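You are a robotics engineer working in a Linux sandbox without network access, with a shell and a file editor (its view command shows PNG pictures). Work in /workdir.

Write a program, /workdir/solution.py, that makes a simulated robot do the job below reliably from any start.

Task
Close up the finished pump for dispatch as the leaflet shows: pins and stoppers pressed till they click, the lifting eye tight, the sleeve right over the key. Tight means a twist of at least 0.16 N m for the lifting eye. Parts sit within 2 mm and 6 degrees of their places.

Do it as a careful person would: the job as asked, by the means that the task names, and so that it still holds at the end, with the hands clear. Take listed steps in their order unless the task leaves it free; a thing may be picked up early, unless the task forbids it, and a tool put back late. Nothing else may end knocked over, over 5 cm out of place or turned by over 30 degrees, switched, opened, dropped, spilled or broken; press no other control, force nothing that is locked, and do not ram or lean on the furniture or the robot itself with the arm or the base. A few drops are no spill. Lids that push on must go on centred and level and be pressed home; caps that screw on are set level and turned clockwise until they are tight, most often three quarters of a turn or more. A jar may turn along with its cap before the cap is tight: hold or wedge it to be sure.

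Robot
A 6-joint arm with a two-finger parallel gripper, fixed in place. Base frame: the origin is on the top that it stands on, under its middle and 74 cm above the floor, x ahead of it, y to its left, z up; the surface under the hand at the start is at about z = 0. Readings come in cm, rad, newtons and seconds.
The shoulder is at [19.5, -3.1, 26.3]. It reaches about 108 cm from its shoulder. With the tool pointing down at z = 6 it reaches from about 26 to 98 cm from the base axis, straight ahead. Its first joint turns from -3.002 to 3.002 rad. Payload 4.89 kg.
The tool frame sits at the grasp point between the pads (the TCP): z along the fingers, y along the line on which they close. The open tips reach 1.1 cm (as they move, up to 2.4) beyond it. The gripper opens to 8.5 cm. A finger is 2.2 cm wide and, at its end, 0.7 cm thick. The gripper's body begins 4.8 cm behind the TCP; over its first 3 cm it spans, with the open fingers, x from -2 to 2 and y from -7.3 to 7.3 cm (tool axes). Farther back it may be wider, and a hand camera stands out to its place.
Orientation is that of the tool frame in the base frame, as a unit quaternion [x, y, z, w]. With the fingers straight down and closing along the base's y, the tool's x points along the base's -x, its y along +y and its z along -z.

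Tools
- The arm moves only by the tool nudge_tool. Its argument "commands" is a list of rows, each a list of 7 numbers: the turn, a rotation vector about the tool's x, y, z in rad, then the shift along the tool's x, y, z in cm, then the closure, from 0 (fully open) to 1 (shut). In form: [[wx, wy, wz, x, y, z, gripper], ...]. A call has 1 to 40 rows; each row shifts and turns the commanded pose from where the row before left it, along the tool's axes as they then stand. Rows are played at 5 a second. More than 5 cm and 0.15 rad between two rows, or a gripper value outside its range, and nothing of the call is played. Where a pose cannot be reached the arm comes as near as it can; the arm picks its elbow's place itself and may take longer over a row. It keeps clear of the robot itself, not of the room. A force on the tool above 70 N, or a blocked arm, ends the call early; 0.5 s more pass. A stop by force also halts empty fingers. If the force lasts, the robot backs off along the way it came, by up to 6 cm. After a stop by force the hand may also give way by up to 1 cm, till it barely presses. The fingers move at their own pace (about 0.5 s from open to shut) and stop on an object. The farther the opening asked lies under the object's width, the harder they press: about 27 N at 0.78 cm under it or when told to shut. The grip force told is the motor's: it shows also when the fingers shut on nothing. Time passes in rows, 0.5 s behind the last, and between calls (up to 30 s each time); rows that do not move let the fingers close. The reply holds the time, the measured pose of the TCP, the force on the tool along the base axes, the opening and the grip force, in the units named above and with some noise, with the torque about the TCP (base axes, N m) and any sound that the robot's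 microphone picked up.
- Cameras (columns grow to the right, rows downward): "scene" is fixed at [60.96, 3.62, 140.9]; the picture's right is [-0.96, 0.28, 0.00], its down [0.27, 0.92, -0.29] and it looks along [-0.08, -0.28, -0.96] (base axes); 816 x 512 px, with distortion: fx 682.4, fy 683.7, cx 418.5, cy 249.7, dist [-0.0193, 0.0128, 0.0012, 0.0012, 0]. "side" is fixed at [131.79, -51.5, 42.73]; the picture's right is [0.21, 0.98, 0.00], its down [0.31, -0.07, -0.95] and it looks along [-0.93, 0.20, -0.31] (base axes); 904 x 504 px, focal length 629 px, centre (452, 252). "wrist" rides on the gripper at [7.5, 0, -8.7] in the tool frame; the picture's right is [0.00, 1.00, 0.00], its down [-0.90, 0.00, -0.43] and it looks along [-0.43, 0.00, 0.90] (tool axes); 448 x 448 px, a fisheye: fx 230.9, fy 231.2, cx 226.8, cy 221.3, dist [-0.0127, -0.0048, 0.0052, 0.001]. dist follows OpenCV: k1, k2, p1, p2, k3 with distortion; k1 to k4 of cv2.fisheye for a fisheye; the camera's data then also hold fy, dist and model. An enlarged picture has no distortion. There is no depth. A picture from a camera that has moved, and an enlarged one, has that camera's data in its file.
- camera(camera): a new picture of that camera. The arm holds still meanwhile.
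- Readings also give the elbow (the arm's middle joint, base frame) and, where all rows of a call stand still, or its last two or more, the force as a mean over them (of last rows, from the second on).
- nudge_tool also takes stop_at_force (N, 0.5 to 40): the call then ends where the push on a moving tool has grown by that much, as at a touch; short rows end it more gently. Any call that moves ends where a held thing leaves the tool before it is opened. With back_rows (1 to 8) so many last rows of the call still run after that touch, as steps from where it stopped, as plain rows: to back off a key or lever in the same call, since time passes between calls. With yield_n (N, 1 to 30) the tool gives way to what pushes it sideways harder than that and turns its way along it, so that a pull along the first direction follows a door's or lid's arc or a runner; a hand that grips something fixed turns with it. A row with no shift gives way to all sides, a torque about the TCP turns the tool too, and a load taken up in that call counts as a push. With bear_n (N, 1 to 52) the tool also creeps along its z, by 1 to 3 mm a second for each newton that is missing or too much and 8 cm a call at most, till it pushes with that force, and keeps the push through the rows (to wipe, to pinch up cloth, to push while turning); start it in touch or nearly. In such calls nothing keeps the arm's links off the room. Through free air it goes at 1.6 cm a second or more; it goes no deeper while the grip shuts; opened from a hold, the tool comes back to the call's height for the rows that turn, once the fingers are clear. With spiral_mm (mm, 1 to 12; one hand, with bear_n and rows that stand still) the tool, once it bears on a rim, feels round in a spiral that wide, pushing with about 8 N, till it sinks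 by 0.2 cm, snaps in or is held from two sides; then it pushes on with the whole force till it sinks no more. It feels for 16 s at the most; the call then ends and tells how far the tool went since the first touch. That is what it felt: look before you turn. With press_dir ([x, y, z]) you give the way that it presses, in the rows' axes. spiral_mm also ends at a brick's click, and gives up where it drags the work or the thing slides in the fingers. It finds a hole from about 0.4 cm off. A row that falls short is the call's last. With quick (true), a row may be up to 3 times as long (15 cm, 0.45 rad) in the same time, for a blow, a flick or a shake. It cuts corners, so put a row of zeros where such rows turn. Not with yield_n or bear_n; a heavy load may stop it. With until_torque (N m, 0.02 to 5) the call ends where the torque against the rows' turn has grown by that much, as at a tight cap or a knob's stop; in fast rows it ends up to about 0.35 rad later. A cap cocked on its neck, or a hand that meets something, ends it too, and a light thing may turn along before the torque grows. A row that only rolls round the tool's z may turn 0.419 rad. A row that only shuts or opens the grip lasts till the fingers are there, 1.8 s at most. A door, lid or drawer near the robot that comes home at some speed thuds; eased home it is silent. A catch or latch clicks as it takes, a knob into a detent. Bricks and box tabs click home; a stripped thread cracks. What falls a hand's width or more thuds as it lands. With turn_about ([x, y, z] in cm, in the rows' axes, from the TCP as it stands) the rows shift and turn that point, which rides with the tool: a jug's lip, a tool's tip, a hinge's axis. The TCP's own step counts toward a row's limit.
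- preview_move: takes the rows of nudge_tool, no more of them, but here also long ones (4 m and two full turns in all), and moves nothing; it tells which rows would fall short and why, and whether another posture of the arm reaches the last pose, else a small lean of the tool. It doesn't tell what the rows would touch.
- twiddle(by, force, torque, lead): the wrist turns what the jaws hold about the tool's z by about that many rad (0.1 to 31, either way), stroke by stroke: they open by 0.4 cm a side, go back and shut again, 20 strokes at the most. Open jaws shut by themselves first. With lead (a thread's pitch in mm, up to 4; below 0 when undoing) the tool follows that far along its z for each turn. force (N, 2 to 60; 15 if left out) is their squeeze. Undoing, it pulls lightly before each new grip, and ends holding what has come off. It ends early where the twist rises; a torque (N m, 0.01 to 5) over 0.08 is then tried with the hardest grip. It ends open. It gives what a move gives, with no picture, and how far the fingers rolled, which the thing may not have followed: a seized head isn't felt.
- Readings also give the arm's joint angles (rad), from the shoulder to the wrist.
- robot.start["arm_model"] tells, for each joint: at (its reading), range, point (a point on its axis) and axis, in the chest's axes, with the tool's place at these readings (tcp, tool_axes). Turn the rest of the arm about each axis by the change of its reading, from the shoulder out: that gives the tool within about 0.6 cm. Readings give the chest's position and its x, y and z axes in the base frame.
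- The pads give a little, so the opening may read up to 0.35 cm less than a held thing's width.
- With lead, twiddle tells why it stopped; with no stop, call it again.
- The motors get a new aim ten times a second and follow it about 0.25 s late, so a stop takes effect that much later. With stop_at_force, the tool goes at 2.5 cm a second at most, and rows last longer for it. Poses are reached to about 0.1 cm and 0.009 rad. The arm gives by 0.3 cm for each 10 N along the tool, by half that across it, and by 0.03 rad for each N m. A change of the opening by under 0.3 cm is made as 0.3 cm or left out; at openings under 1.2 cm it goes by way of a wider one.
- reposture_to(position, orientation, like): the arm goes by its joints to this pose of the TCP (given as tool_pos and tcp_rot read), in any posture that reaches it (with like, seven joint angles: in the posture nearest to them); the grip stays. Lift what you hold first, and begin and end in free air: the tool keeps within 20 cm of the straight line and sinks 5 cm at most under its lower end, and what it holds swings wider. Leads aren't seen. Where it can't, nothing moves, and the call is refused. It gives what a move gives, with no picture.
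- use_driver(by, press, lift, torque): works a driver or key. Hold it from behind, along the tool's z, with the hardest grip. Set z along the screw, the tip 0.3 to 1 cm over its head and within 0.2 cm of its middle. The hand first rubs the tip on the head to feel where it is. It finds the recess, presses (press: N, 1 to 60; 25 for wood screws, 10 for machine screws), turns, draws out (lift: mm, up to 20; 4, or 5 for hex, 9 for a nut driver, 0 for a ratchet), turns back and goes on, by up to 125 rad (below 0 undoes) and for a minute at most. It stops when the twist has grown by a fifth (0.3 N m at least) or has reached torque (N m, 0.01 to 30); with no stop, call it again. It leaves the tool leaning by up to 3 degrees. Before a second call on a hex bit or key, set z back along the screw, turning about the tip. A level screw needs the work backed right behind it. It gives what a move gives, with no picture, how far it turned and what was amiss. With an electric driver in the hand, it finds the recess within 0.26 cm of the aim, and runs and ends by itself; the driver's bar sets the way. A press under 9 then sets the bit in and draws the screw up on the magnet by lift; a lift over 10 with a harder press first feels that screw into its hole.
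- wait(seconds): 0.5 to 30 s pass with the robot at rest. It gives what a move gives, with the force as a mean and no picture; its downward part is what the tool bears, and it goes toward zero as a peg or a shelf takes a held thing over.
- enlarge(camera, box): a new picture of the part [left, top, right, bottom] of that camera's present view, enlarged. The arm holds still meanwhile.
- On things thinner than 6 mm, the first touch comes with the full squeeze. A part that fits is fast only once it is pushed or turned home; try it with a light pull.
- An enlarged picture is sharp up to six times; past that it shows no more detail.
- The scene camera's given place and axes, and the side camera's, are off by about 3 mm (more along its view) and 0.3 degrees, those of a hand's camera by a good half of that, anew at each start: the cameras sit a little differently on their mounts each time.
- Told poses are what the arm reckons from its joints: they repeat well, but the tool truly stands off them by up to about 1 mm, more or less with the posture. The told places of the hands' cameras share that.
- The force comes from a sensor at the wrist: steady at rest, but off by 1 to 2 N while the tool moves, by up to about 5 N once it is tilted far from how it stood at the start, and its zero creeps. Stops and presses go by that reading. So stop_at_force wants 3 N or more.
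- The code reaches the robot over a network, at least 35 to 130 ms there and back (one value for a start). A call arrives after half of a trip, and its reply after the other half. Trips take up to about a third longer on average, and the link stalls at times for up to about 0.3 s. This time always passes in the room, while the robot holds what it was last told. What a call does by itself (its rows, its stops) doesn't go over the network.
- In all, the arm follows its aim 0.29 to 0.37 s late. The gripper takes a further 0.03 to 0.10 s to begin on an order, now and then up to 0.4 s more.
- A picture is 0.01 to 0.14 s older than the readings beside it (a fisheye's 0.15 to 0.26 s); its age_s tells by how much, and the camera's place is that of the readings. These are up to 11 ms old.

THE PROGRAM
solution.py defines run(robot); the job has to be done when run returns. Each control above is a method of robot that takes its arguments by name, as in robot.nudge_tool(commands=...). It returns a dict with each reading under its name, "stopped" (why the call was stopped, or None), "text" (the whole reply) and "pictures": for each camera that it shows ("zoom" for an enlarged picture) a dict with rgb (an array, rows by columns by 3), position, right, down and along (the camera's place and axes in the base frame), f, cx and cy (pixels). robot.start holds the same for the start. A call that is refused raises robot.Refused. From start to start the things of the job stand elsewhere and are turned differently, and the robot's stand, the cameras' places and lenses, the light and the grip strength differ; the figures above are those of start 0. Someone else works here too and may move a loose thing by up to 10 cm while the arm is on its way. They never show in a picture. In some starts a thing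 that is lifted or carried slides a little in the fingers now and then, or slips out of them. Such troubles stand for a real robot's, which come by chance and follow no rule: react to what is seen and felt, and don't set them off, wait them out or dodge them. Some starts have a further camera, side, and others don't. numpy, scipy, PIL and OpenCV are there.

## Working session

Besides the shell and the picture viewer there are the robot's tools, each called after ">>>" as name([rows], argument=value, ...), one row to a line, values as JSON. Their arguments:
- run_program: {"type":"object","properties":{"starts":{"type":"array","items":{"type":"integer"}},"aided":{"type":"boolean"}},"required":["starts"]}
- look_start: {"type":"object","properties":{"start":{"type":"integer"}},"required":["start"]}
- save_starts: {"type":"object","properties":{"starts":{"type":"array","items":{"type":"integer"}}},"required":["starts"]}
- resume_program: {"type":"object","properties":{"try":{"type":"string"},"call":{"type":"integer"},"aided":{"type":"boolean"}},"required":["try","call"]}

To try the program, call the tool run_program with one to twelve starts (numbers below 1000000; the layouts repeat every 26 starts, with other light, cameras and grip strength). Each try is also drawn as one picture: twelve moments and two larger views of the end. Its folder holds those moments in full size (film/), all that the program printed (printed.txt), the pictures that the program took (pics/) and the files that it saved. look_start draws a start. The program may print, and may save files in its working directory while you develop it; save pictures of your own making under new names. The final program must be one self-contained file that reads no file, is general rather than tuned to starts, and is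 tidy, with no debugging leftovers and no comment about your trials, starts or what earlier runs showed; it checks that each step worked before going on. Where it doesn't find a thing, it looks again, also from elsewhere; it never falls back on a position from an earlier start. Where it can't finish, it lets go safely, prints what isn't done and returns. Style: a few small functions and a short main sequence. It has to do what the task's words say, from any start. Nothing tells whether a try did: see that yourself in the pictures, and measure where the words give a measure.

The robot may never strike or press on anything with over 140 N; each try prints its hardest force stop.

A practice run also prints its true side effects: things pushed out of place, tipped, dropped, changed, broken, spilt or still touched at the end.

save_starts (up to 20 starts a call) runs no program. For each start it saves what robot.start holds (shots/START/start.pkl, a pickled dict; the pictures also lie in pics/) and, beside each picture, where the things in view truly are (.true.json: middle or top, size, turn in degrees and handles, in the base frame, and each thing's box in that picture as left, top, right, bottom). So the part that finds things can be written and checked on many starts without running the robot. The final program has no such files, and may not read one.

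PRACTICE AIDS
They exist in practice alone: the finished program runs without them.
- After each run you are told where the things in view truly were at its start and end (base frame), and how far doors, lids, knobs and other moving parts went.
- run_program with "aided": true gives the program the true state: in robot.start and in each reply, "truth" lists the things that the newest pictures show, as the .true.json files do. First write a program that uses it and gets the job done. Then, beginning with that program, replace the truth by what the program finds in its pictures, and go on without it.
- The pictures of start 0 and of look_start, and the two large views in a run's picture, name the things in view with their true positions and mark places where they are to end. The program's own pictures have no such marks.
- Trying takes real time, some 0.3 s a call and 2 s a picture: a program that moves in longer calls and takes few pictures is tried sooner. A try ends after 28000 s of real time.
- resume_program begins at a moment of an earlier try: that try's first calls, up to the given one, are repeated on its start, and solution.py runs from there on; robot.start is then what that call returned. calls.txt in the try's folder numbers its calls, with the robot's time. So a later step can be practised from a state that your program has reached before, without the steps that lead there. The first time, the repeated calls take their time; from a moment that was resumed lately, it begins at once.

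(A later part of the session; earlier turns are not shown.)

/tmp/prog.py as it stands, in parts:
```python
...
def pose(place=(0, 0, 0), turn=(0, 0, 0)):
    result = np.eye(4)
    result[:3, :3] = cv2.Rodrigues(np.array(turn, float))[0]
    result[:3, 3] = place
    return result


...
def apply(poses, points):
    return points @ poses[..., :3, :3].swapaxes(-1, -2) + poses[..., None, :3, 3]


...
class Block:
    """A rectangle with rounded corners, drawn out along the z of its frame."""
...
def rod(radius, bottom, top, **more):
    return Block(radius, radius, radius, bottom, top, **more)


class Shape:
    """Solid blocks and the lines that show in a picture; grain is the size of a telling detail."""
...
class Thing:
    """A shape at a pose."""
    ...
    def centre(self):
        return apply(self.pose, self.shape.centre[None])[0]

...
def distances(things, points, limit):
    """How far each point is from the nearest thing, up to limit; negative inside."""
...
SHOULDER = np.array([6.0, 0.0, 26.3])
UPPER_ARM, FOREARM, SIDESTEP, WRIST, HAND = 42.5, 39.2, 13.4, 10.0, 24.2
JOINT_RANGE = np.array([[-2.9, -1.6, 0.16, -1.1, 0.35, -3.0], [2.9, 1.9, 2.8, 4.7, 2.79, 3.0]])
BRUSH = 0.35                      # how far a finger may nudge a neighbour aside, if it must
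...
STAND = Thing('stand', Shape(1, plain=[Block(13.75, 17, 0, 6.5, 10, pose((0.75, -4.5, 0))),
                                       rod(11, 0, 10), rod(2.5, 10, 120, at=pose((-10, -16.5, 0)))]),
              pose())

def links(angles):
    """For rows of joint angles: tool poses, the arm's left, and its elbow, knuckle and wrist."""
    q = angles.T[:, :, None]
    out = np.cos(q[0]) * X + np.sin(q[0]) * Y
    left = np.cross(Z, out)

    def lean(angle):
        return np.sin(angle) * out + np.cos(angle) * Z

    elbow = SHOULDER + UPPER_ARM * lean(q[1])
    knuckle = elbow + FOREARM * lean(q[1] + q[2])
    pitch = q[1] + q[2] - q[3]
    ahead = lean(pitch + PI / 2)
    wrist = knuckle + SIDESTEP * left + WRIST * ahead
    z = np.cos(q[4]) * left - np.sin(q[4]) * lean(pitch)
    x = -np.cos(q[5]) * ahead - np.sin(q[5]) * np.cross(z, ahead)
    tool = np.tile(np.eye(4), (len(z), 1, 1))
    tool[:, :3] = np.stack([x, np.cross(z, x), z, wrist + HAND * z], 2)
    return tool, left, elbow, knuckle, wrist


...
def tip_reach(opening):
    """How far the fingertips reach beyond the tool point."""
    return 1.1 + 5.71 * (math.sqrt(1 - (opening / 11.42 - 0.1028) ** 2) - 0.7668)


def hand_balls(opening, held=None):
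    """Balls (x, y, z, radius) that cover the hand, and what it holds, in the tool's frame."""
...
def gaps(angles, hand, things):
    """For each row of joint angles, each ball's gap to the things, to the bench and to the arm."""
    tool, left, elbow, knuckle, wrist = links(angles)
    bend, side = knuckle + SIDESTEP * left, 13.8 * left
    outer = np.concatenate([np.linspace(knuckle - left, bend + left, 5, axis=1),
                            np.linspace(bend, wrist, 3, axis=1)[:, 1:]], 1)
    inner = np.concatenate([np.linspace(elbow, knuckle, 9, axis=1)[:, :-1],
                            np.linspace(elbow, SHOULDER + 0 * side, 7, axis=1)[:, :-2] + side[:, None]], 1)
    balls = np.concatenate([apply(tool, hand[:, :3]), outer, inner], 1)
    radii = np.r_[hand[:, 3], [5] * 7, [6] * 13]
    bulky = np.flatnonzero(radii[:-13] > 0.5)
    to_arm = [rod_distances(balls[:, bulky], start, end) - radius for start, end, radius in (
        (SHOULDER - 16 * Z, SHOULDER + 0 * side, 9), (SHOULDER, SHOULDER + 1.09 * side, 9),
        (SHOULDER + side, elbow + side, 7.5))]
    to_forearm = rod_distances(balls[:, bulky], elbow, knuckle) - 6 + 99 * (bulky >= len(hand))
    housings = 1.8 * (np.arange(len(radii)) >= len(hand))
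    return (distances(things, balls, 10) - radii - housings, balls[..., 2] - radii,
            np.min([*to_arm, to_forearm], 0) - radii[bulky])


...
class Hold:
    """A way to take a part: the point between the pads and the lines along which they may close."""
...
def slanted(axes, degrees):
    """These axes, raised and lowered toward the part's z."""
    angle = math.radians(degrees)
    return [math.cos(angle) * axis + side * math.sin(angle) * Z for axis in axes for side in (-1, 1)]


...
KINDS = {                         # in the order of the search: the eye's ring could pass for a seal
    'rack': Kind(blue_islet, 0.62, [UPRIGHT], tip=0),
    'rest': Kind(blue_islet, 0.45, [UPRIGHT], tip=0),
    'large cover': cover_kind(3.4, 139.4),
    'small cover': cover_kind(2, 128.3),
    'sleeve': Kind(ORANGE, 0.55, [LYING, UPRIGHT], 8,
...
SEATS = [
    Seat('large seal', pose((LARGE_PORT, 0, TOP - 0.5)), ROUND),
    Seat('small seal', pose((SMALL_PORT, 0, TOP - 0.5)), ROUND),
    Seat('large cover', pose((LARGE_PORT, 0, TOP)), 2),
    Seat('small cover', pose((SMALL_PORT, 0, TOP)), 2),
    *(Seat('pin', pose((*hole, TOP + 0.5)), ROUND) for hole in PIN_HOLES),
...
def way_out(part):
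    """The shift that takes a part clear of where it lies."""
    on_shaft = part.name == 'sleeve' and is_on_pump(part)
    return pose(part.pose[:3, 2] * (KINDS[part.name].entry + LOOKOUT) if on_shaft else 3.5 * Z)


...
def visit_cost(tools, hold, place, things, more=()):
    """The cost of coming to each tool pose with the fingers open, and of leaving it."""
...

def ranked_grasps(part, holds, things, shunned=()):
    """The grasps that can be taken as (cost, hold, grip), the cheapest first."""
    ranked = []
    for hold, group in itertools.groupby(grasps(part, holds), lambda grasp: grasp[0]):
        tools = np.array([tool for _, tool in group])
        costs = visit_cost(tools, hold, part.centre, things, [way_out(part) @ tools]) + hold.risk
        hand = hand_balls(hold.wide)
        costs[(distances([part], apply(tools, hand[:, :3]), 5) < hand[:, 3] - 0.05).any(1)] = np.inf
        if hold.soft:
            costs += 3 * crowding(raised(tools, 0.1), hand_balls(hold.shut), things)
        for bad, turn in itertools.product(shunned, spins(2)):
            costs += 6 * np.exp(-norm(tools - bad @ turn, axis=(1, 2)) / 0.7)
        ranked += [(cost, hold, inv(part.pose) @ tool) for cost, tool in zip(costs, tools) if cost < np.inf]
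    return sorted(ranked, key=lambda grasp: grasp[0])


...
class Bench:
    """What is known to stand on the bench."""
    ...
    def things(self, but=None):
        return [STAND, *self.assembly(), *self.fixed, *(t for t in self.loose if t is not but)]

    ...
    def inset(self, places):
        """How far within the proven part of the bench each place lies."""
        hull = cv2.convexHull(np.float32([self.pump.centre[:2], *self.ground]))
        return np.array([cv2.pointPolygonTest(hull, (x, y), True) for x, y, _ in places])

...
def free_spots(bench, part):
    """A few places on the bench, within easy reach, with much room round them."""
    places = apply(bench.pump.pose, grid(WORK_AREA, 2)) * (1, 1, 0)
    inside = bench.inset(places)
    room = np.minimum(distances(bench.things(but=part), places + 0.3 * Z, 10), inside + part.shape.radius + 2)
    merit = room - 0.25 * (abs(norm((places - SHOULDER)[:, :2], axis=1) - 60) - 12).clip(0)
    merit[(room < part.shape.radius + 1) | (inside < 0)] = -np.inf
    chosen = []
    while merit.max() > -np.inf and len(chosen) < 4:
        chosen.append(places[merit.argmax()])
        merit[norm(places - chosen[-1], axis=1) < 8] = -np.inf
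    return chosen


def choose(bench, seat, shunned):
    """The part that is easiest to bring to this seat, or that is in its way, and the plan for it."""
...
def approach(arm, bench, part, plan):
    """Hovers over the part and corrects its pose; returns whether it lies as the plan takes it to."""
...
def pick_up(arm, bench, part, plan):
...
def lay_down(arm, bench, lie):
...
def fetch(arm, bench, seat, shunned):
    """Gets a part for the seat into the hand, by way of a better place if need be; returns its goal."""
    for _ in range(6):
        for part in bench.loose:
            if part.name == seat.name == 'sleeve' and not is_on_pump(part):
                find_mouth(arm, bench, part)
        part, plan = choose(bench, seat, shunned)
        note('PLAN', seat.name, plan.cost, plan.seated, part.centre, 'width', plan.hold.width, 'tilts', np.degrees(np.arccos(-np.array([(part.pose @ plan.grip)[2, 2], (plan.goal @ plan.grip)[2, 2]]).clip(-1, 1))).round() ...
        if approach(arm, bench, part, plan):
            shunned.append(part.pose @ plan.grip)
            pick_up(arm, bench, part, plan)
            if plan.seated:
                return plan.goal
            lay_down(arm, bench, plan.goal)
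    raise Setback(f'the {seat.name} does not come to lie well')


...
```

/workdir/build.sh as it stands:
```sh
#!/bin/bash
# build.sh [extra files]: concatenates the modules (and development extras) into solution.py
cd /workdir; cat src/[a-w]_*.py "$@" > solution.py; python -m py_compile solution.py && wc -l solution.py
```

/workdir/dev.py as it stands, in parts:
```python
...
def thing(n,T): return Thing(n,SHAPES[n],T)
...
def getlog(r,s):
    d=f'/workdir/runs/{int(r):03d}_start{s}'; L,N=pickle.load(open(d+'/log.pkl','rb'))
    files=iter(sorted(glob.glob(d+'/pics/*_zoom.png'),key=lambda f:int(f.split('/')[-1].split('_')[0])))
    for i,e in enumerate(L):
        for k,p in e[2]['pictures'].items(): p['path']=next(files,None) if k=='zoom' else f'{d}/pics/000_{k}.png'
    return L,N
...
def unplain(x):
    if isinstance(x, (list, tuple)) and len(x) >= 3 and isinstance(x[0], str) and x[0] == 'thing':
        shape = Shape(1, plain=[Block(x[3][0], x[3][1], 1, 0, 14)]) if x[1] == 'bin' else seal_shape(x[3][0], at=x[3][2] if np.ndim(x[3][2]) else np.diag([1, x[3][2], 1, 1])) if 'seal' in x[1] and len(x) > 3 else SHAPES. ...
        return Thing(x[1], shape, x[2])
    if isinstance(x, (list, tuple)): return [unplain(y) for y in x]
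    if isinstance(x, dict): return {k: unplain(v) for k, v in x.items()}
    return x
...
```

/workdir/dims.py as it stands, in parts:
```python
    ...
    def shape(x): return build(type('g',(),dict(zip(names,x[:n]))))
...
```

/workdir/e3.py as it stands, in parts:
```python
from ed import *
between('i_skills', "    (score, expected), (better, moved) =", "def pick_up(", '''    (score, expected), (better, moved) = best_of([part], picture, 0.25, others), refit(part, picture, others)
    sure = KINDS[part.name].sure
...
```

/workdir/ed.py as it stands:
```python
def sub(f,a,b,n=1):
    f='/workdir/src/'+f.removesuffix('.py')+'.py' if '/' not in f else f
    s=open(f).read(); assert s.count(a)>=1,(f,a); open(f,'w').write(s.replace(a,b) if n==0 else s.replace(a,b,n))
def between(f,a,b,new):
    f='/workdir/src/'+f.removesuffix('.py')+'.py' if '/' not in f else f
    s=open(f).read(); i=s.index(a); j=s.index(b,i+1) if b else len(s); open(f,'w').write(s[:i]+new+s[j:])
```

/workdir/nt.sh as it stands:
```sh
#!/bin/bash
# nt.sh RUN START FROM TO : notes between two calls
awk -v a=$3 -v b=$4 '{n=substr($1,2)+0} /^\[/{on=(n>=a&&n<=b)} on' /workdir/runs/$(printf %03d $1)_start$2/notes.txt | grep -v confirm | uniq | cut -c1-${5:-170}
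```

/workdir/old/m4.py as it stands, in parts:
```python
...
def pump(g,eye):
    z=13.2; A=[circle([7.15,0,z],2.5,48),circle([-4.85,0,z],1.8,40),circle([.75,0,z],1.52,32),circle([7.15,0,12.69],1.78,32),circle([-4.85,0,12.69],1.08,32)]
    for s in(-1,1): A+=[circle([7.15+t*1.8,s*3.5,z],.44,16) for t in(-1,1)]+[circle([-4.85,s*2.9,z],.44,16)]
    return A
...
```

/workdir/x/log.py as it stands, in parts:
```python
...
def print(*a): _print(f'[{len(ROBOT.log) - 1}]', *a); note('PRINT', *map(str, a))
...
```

```bash
cd /workdir && export OPENBLAS_NUM_THREADS=1 && cat > /tmp/e.py <<'EOF'
from ed import *
sub('i_skills', """        if approach(arm, bench, part, plan):
            shunned.append(part.pose @ plan.grip)
            pick_up(arm, bench, part, plan)
            if plan.seated:
                return plan.goal
            lay_down(arm, bench, plan.goal)
""", """        shunned.append(part.pose @ plan.grip)         # a grasp that goes wrong is not tried again soon
        if not approach(arm, bench, part, plan):
            shunned.pop()
            continue
        pick_up(arm, bench, part, plan)
        if plan.seated:
            return plan.goal
        lay_down(arm, bench, plan.goal)
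""")
sub('d_body', "[2.9, 1.9, 2.8, 4.7, 2.79, 3.0]", "[2.9, 1.9, 2.76, 4.7, 2.79, 3.0]")
between('d_body', "STAND = ", "\n\ndef links", """STAND = Thing('stand', Shape(1, plain=[Block(14.5, 17.7, 0, 6, 10.7, pose((0.75, -4.5, 0))),
                                       rod(11.5, 0, 10), rod(2.5, 10, 120, at=pose((-10, -16.5, 0)))]),
              pose())
""")
sub('d_body', "(SHOULDER - 16 * Z, SHOULDER + 0 * side, 9), (SHOULDER, SHOULDER + 1.09 * side, 9),", "(SHOULDER - 16 * Z, SHOULDER + 0 * side, 10.5), (SHOULDER, SHOULDER + 1.09 * side, 10.5),")
between('i_skills', "    inside = bench.inset(places)", "    chosen = []", """    room = distances(bench.things(but=part), places + 0.3 * Z, 10) - part.shape.radius
    inside = bench.inset(places)
    merit = np.minimum(room, inside) - 0.25 * (abs(norm((places - SHOULDER)[:, :2], axis=1) - 60) - 12).clip(0)
    merit[(room < 1) | (inside < 2)] = -np.inf
""")
sub('h_find', "hull = cv2.convexHull(np.float32([self.pump.centre[:2], *self.ground]))", "hull = cv2.convexHull(np.float32([*self.ground, *(thing.centre[:2] for thing in [self.pump, *self.fixed])]))")
sub('g_plan', """def ranked_grasps(part""", """def scoop_cost(tools, hold, things):
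    \"\"\"A cost for each tool pose in which the closing fingers might catch another part as well.\"\"\"
    jaws = np.array([(x, y, tip_reach(hold.width) - back) for x in (-1, 0, 1) for back in (0, 0.7)
                     for y in np.linspace(-0.5, 0.5, 7) * hold.wide])
    parts = [thing for thing in things if thing.name in KINDS and KINDS[thing.name].holds]
    return 8 * np.exp(-distances(parts, apply(tools, jaws), 3).min(1).clip(0) / 0.25)


def ranked_grasps(part""")
sub('g_plan', """        costs = visit_cost(tools, hold, part.centre, things, [way_out(part) @ tools]) + hold.risk
""", """        costs = visit_cost(tools, hold, part.centre, things, [way_out(part) @ tools])
        costs += hold.risk + scoop_cost(tools, hold, things)
""")
EOF
python /tmp/e.py; python - <<'EOF'
import sys; sys.path.insert(0,'/workdir')
from dev import *
q=np.array([[-0.66,-0.1,2.64,1.88,1.98,-0.46],[-0.48,0.29,2.64,2.13,2.11,-0.47],[-0.61,-0.07,2.62,1.88,1.98,-0.59],[-1.12,0.08,2.68,2.13,1.37,0.27],[-0.9,-0.1,2.6,1.98,1.52,0.08],[-0.94,0.22,2.62,2.06,1.63,-0.06],[-1.52,0.35,2.78,3.49,1.95,0.79],[-1.43,0.36,2.77,3.24,1.33,1.99],[ 0.25,0.2,2.53,1.96,1.75,-0.17],[-1.4,0.25,2.32,1.92,1.84,0.33]])
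g=gaps(q,hand_balls(3),[STAND]); print(g[2].min(1),g[2].argmin(1),g[0].min(1))
EOF
```

```text
[-0.189  0.753  1.295  0.733  0.898  1.251 -0.455 -0.063  3.754  5.948] [34 11 34 34 34 34 43 44 34 39] [ 0.797 -0.508  1.355  2.2    2.2    2.2    2.2    2.2   -0.125 -0.291]
```

```bash
cd /workdir && export OPENBLAS_NUM_THREADS=1 && cat > /tmp/e.py <<'EOF'
from ed import *
between('f_parts', "                [Hold(3.3, [X, -X], 0.88, 1)", "                [('rack', (5.7", """                [Hold(3.3, [X, -X], 0.88, 1), Hold(2.2, [Y, -Y], 3.8, 0.66),
                 Hold(2.2, slanted([Y, -Y], 25), 3.8, 0.66, firm=False),
                 Hold(-1.4, [Y, -Y], 0.92, 0.9, risk=3, firm=False),
                 Hold(1.4, [Z, -Z, *slanted([Y, -Y], 70)], 5.3, 0.85, risk=6, firm=False)],
""")
EOF
python /tmp/e.py; cat > t35.py <<'EOF'
from dev import *
import sys
from multiprocessing import Pool
def job(rs):
    r,s=rs; out=[]
    L,N=getlog(r,s); N=unplain(N)
    for j,(i,a,k) in enumerate(N):
        if 'state' in k:
            st=k['state']; b=Bench(**st['bench']); seat=SEATS[a[1]]
            old=next((x[1] for x in N[j:] if x[1][0]=='PLAN'),None)
            t=time.time()
            try: p,plan=choose(b,seat,[]); res=(round(plan.cost,1),plan.seated,plan.hold.width,plan.hold.aside)
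            except Setback as e: res=(99,str(e))
            if old is None: continue
            if abs(res[0]-old[2])>1 or res[1]!=old[3] or (a[1]==12 and not res[1]): out.append(f'{r} {s} seat {a[1]} {seat.name}: old {old[2]:.1f} {old[3]} w{old[6]} -> new {res} {time.time()-t:.0f}s')
    return out
runs=[(int(d.split('/')[-1][:3]),int(d.split('start')[-1])) for d in sorted(glob.glob('/workdir/runs/0*_start*'))]
runs=[x for x in runs if x[0] in map(int,sys.argv[1].split(','))]
with Pool(2) as P:
    for o in P.imap(job,runs):
        for l in o: print(l,flush=True)
EOF
timeout 570 python t35.py 27,28,29,30
```

```text
28 34 seat 12 eye: old 5.6 False w3.8 -> new (np.float64(5.5), False, 3.8, 0.0) 4s
28 35 seat 9 pin: old 9.5 True w1.4 -> new (np.float64(11.9), False, 2.85, 0.0) 6s
28 35 seat 12 eye: old 5.6 False w3.8 -> new (np.float64(5.8), False, 3.8, 0.0) 4s
28 35 seat 13 key: old 0.3 True w1 -> new (99, 'no key is to be had') 0s
28 38 seat 8 pin: old 5.5 False w1.4 -> new (np.float64(6.6), False, 1.4, 0.0) 5s
28 39 seat 9 pin: old 14.3 False w2.85 -> new (99, 'no pin is to be had') 0s
28 39 seat 12 eye: old 5.8 False w5.3 -> new (np.float64(6.3), False, 3.8, 0.0) 2s
29 41 seat 9 pin: old 11.3 False w2.85 -> new (np.float64(8.6), False, 2.85, 0.7) 5s
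29 42 seat 9 pin: old 4.3 True w1.4 -> new (np.float64(5.6), True, 1.4, 0.0) 0s
29 42 seat 12 eye: old 5.7 False w3.8 -> new (np.float64(5.8), False, 3.8, 0.0) 3s
29 42 seat 14 sleeve: old 3.1 True w5 -> new (np.float64(4.2), True, 5, 0.0) 0s
29 43 seat 9 pin: old 10.3 False w2.85 -> new (np.float64(14.4), False, 2.85, 0.0) 5s
29 43 seat 12 eye: old 5.9 False w3.8 -> new (np.float64(5.9), False, 3.8, 0.0) 3s
29 44 seat 12 eye: old 5.6 False w3.8 -> new (np.float64(5.6), False, 3.8, 0.0) 4s
29 45 seat 1 small seal: old 22.3 True w3.4 -> new (np.float64(30.3), True, 3.4, 0.0) 9s
29 45 seat 9 pin: old 5.7 False w2.85 -> new (np.float64(6.8), False, 2.85, 0.0) 5s
29 45 seat 12 eye: old 5.7 False w3.8 -> new (np.float64(5.6), False, 3.8, 0.0) 3s
30 48 seat 12 eye: old 10.2 False w5.3 -> new (np.float64(13.1), False, 5.3, 0.0) 2s
30 49 seat 9 pin: old 6.5 False w2.85 -> new (np.float64(7.6), False, 2.85, 0.0) 4s
30 50 seat 12 eye: old 5.6 False w3.8 -> new (np.float64(5.5), False, 3.8, 0.0) 5s
30 50 seat 14 sleeve: old 4.7 True w5 -> new (np.float64(5.7), False, 6.3, 0.0) 3s
30 51 seat 12 eye: old 7.7 False w3.8 -> new (np.float64(7.2), False, 3.8, 0.0) 1s
30 62 seat 6 pin: old 2.1 True w1.4 -> new (np.float64(4.1), True, 1.4, 0.0) 1s
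30 63 seat 6 pin: old 7.0 True w1.4 -> new (np.float64(7.8), False, 2.85, 0.0) 7s
30 64 seat 8 pin: old 4.9 True w1.4 -> new (np.float64(6.7), True, 1.4, 0.0) 1s
30 66 seat 9 pin: old 5.8 False w2.85 -> new (np.float64(7.5), False, 2.85, 0.0) 4s
30 66 seat 12 eye: old 8.7 False w5.3 -> new (np.float64(11.8), False, 5.3, 0.0) 3s
30 66 seat 14 sleeve: old 3.8 True w5 -> new (np.float64(5.5), False, 6.3, 0.0) 2s
30 67 seat 9 pin: old 7.4 False w2.85 -> new (np.float64(8.7), False, 2.85, 0.7) 5s
30 67 seat 12 eye: old 6.2 False w3.8 -> new (np.float64(5.9), False, 3.8, 0.0) 3s
30 72 seat 12 eye: old 10.3 False w5.3 -> new (np.float64(12.2), False, 0.92, 0.0) 4s
```

```bash
cd /workdir && export OPENBLAS_NUM_THREADS=1 && cat > t36.py <<'EOF'
from dev import *
def state(r,s,k):
    L,N=getlog(r,s); N=unplain(N)
    return Bench(**[kk['state'] for i,a,kk in N if 'state' in kk and a[1]==k][0]['bench'])
if __name__=='__main__':
  for r,s,k in ((28,35,13),(28,39,9),(29,45,1),(29,43,9),(28,35,9)):
    b=state(r,s,k); print(r,s,k,[(t.name,t.centre.round(1)) for t in b.loose if t.name==SEATS[k].name])
    for part in b.loose:
        if part.name==SEATS[k].name:
            R=ranked_grasps(part,KINDS[part.name].holds,b.things(but=part)); print('  ',len(R),[(round(c,1),h.width,h.aside,round(math.degrees(math.acos(-(part.pose@g)[2,2])))) for c,h,g in R[:5]], 'stand',distances([STAND],part.centre[None],20), [ (t.name,round(norm(t.centre-part.centre),1)) for t in b.things(but=part) if norm(t.centre-part.centre)<12])
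EOF
python t36.py; grep -n "STATE 9" -A25 runs/028_start39/notes.txt | grep -v confirm | cut -c1-170 | head -40
```

```text
28 35 13 [('key', array([ 71.9, -14.9,   0.5]))]
   0 [] stand [20.] []
28 39 9 [('pin', array([ 78.2, -37.7,   0.7]))]
   0 [] stand [20.] [('stopper', np.float64(4.1))]
29 45 1 [('small seal', array([ 98.7, -15. ,   0.2]))]
   34 [(np.float64(29.8), 3.4, 0.0, 15), (np.float64(30.1), 3.4, 0.0, 15), (np.float64(30.2), 3.4, 0.0, 15), (np.float64(32.8), 3.4, 0.0, 15), (np.float64(34.0), 3.4, 0.0, 15)] stand [20.] [('rack', np.float64(11.3)), ('pin', np.float64(5.8)), ('eye', np.float64(1.3))]
29 43 9 [('pin', array([ 65.9, -70.1,   0.7]))]
   22 [(np.float64(8.0), 2.85, 0.0, 15), (np.float64(8.0), 2.85, 0.0, 15), (np.float64(8.1), 2.85, 0.0, 30), (np.float64(8.2), 2.85, 0.0, 38), (np.float64(8.9), 2.85, -0.7, 0)] stand [20.] [('rack', np.float64(6.8)), ('eye', np.float64(4.1))]
28 35 9 [('pin', array([ 67. , -25.4,   0.7]))]
   89 [(np.float64(6.0), 2.85, 0.0, 0), (np.float64(6.0), 2.85, 0.0, 0), (np.float64(6.2), 2.85, 0.0, 15), (np.float64(7.0), 2.85, 0.0, 0), (np.float64(7.1), 1.4, 0.0, 0)] stand [20.] [('rest', np.float64(7.4)), ('key', np.float64(1.9))]
134:[250] STATE 9 pin 80
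135-[250] PRINT pin: no pin is to be had
136-[254] examine pin 0.01 0.09 [-0.01  0.01 -0.03 -0.06] [-0.1   0.71  0.33] [ 0.02 -0.   -0.  ]
137-[254] examine pin 0.01 -0.07 [-0.01  0.01 -0.03 -0.06] [-0.1   0.71  0.33] [ 0.02 -0.   -0.  ]
146-[263] SURVEY 0 lacks [] 84
147-[263] PLAN pin 14.27 False [ 78.15 -37.69   0.7 ] width 2.85 tilts [60. 60.]
148-[267] hover pin 0.7 [ 0.18 -0.03  0.  ]  0.55
149-[270] gripped 3.79 0.1 2.85 [ 0.14  0.01 -0.4 ] False
150-[272] PRINT pin: the fingers missed the pin
151-[276] examine pin 0.03 0.13 [-0.02  0.03  0.01 -0.09] [0.17 0.71 0.64] [-0.01  0.    0.  ]
152-[276] examine pin 0.03 -0.08 [-0.02  0.03  0.01 -0.09] [0.17 0.71 0.64] [-0.01  0.    0.  ]
```

```bash
cd /workdir && export OPENBLAS_NUM_THREADS=1 && cat runs/028_start39/printed.txt | cut -c1-150; ./nt.sh 28 39 250 420 150 | grep -E "PLAN|PRINT|hover|gripped|STATE|locate"; cat runs/028_start35/printed.txt | cut -c1-150; grep -E "STATE 13" -A12 runs/028_start35/notes.txt | grep -v confirm | cut -c1-150; python - <<'EOF'
from t36 import *
b=state(28,39,9); p=[t for t in b.loose if t.name=='pin'][0]; print((inv(b.pump.pose)@p.pose).round(2), [(t.name,(inv(b.pump.pose)@t.pose)[:3,3].round(1)) for t in b.loose])
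print(distances([b.pump],p.centre[None],10), distances(b.fixed,p.centre[None],10))
EOF
```

```text
[250] pin: no pin is to be had
[272] pin: the fingers missed the pin
[424] eye: the fingers missed the eye
[608] The pump is closed up.
calls 609 cpu 195
[250] STATE 9 pin 80
[250] PRINT pin: no pin is to be had
[263] PLAN pin 14.27 False [ 78.15 -37.69   0.7 ] width 2.85 tilts [60. 60.]
[267] hover pin 0.7 [ 0.18 -0.03  0.  ]  0.55
[270] gripped 3.79 0.1 2.85 [ 0.14  0.01 -0.4 ] False
[272] PRINT pin: the fingers missed the pin
[290] locate pin 0.17 [ 78.34 -33.74   6.99] [-0.19 -0.61  0.77]
[294] locate pin 0.32 [ 76.55 -31.57   5.74] [ 0.69 -0.72  0.03]
[298] locate pin 0.19 [ 76.19 -31.71   6.55] [ 0.65 -0.74  0.15]
[319] PLAN pin 5.77 False [ 81.11 -70.06   0.7 ] width 2.85 tilts [38.  8.]
[323] hover pin 0.61 [ 0.12 -0.2  -0.  ]  0.11
[327] gripped 2.81 26.0 2.85 [-0.05  0.01 -0.04] True
[339] locate pin 0.76 [ 48.46 -53.51   0.66] [-0.48 -0.88  0.  ]
[339] PLAN pin 2.06 True [ 48.46 -53.51   0.66] width 1.4 tilts [60. 30.]
[342] hover pin 0.69 [-0.01  0.01 -0.  ]  0.69
[346] gripped 1.37 24.2 1.4 [-0.07  0.08  0.  ] True
[363] STATE 10 stopper 139
[363] PLAN stopper 0.26 True [ 76.08 -41.16   1.1 ] width 1.96 tilts [0. 0.]
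[366] hover stopper 0.91 [ 0.12 -0.05 -0.  ]  0.91
[370] gripped 1.99 33.0 1.96 [-0.06  0.01 -0.05] True
[389] STATE 11 stopper 141
[389] PLAN stopper 0.4 True [ 67.33 -46.56   1.1 ] width 1.96 tilts [15. 15.]
[392] hover stopper 0.9 [ 0.07 -0.1  -0.  ]  0.9
[396] gripped 1.97 26.1 1.96 [-0.08  0.01 -0.05] True
[415] STATE 12 eye 142
[415] PLAN eye 5.77 False [ 75.54 -65.78   0.95] width 5.3 tilts [15. 15.]
[418] hover eye 0.69 [ 0.14 -0.23  0.  ]  0.69
[284] pin: the pin does not sit right
[555] key: no key is to be had
[616] The pump is closed up.
calls 617 cpu 236
[555] STATE 13 key 196
[555] PRINT key: no key is to be had
[559] examine key 0.23 0.12 [0.23 0.15] [ 0.11 -0.02 -0.49] [ 0.02  0.   -0.  ]
[559] examine key 0.23 0.33 [0.23 0.15] [ 0.11 -0.02 -0.49] [ 0.02  0.   -0.  ]
[566] leads key [63.82 -7.69 11.22] 42 [[63.23 -6.82 10.93]
 [59.31  2.87  0.45]
 [61.43 -9.67 11.88]]
[570] rank 16
[570] free 0.4 [63.83 -6.87 13.01] plain [0.   0.14 0.   0.15]
[[-0.    0.17  0.99 22.09]
 [ 0.    0.99 -0.17 18.13]
 [-1.   -0.   -0.    0.76]
 [ 0.    0.    0.    1.  ]] [('rest', array([ -2.5, -13.8,   0.1])), ('rack', array([ 27.3, -11.4,   0.1])), ('sleeve', array([-16.6,  12.7,   2.6])), ('key', array([  3.5, -15. ,   1.5])), ('eye', array([39.4, -2.3,  1.3])), ('stopper', array([20.5,  4.2,  0.9])), ('stopper', array([22.9, 14.2,  0.9])), ('pin', array([22.1, 18.1,  0.8]))]
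[10.] [-0.078]
```

```bash
cd /workdir && ./build.sh x/log.py
```

```text
1967 solution.py
```

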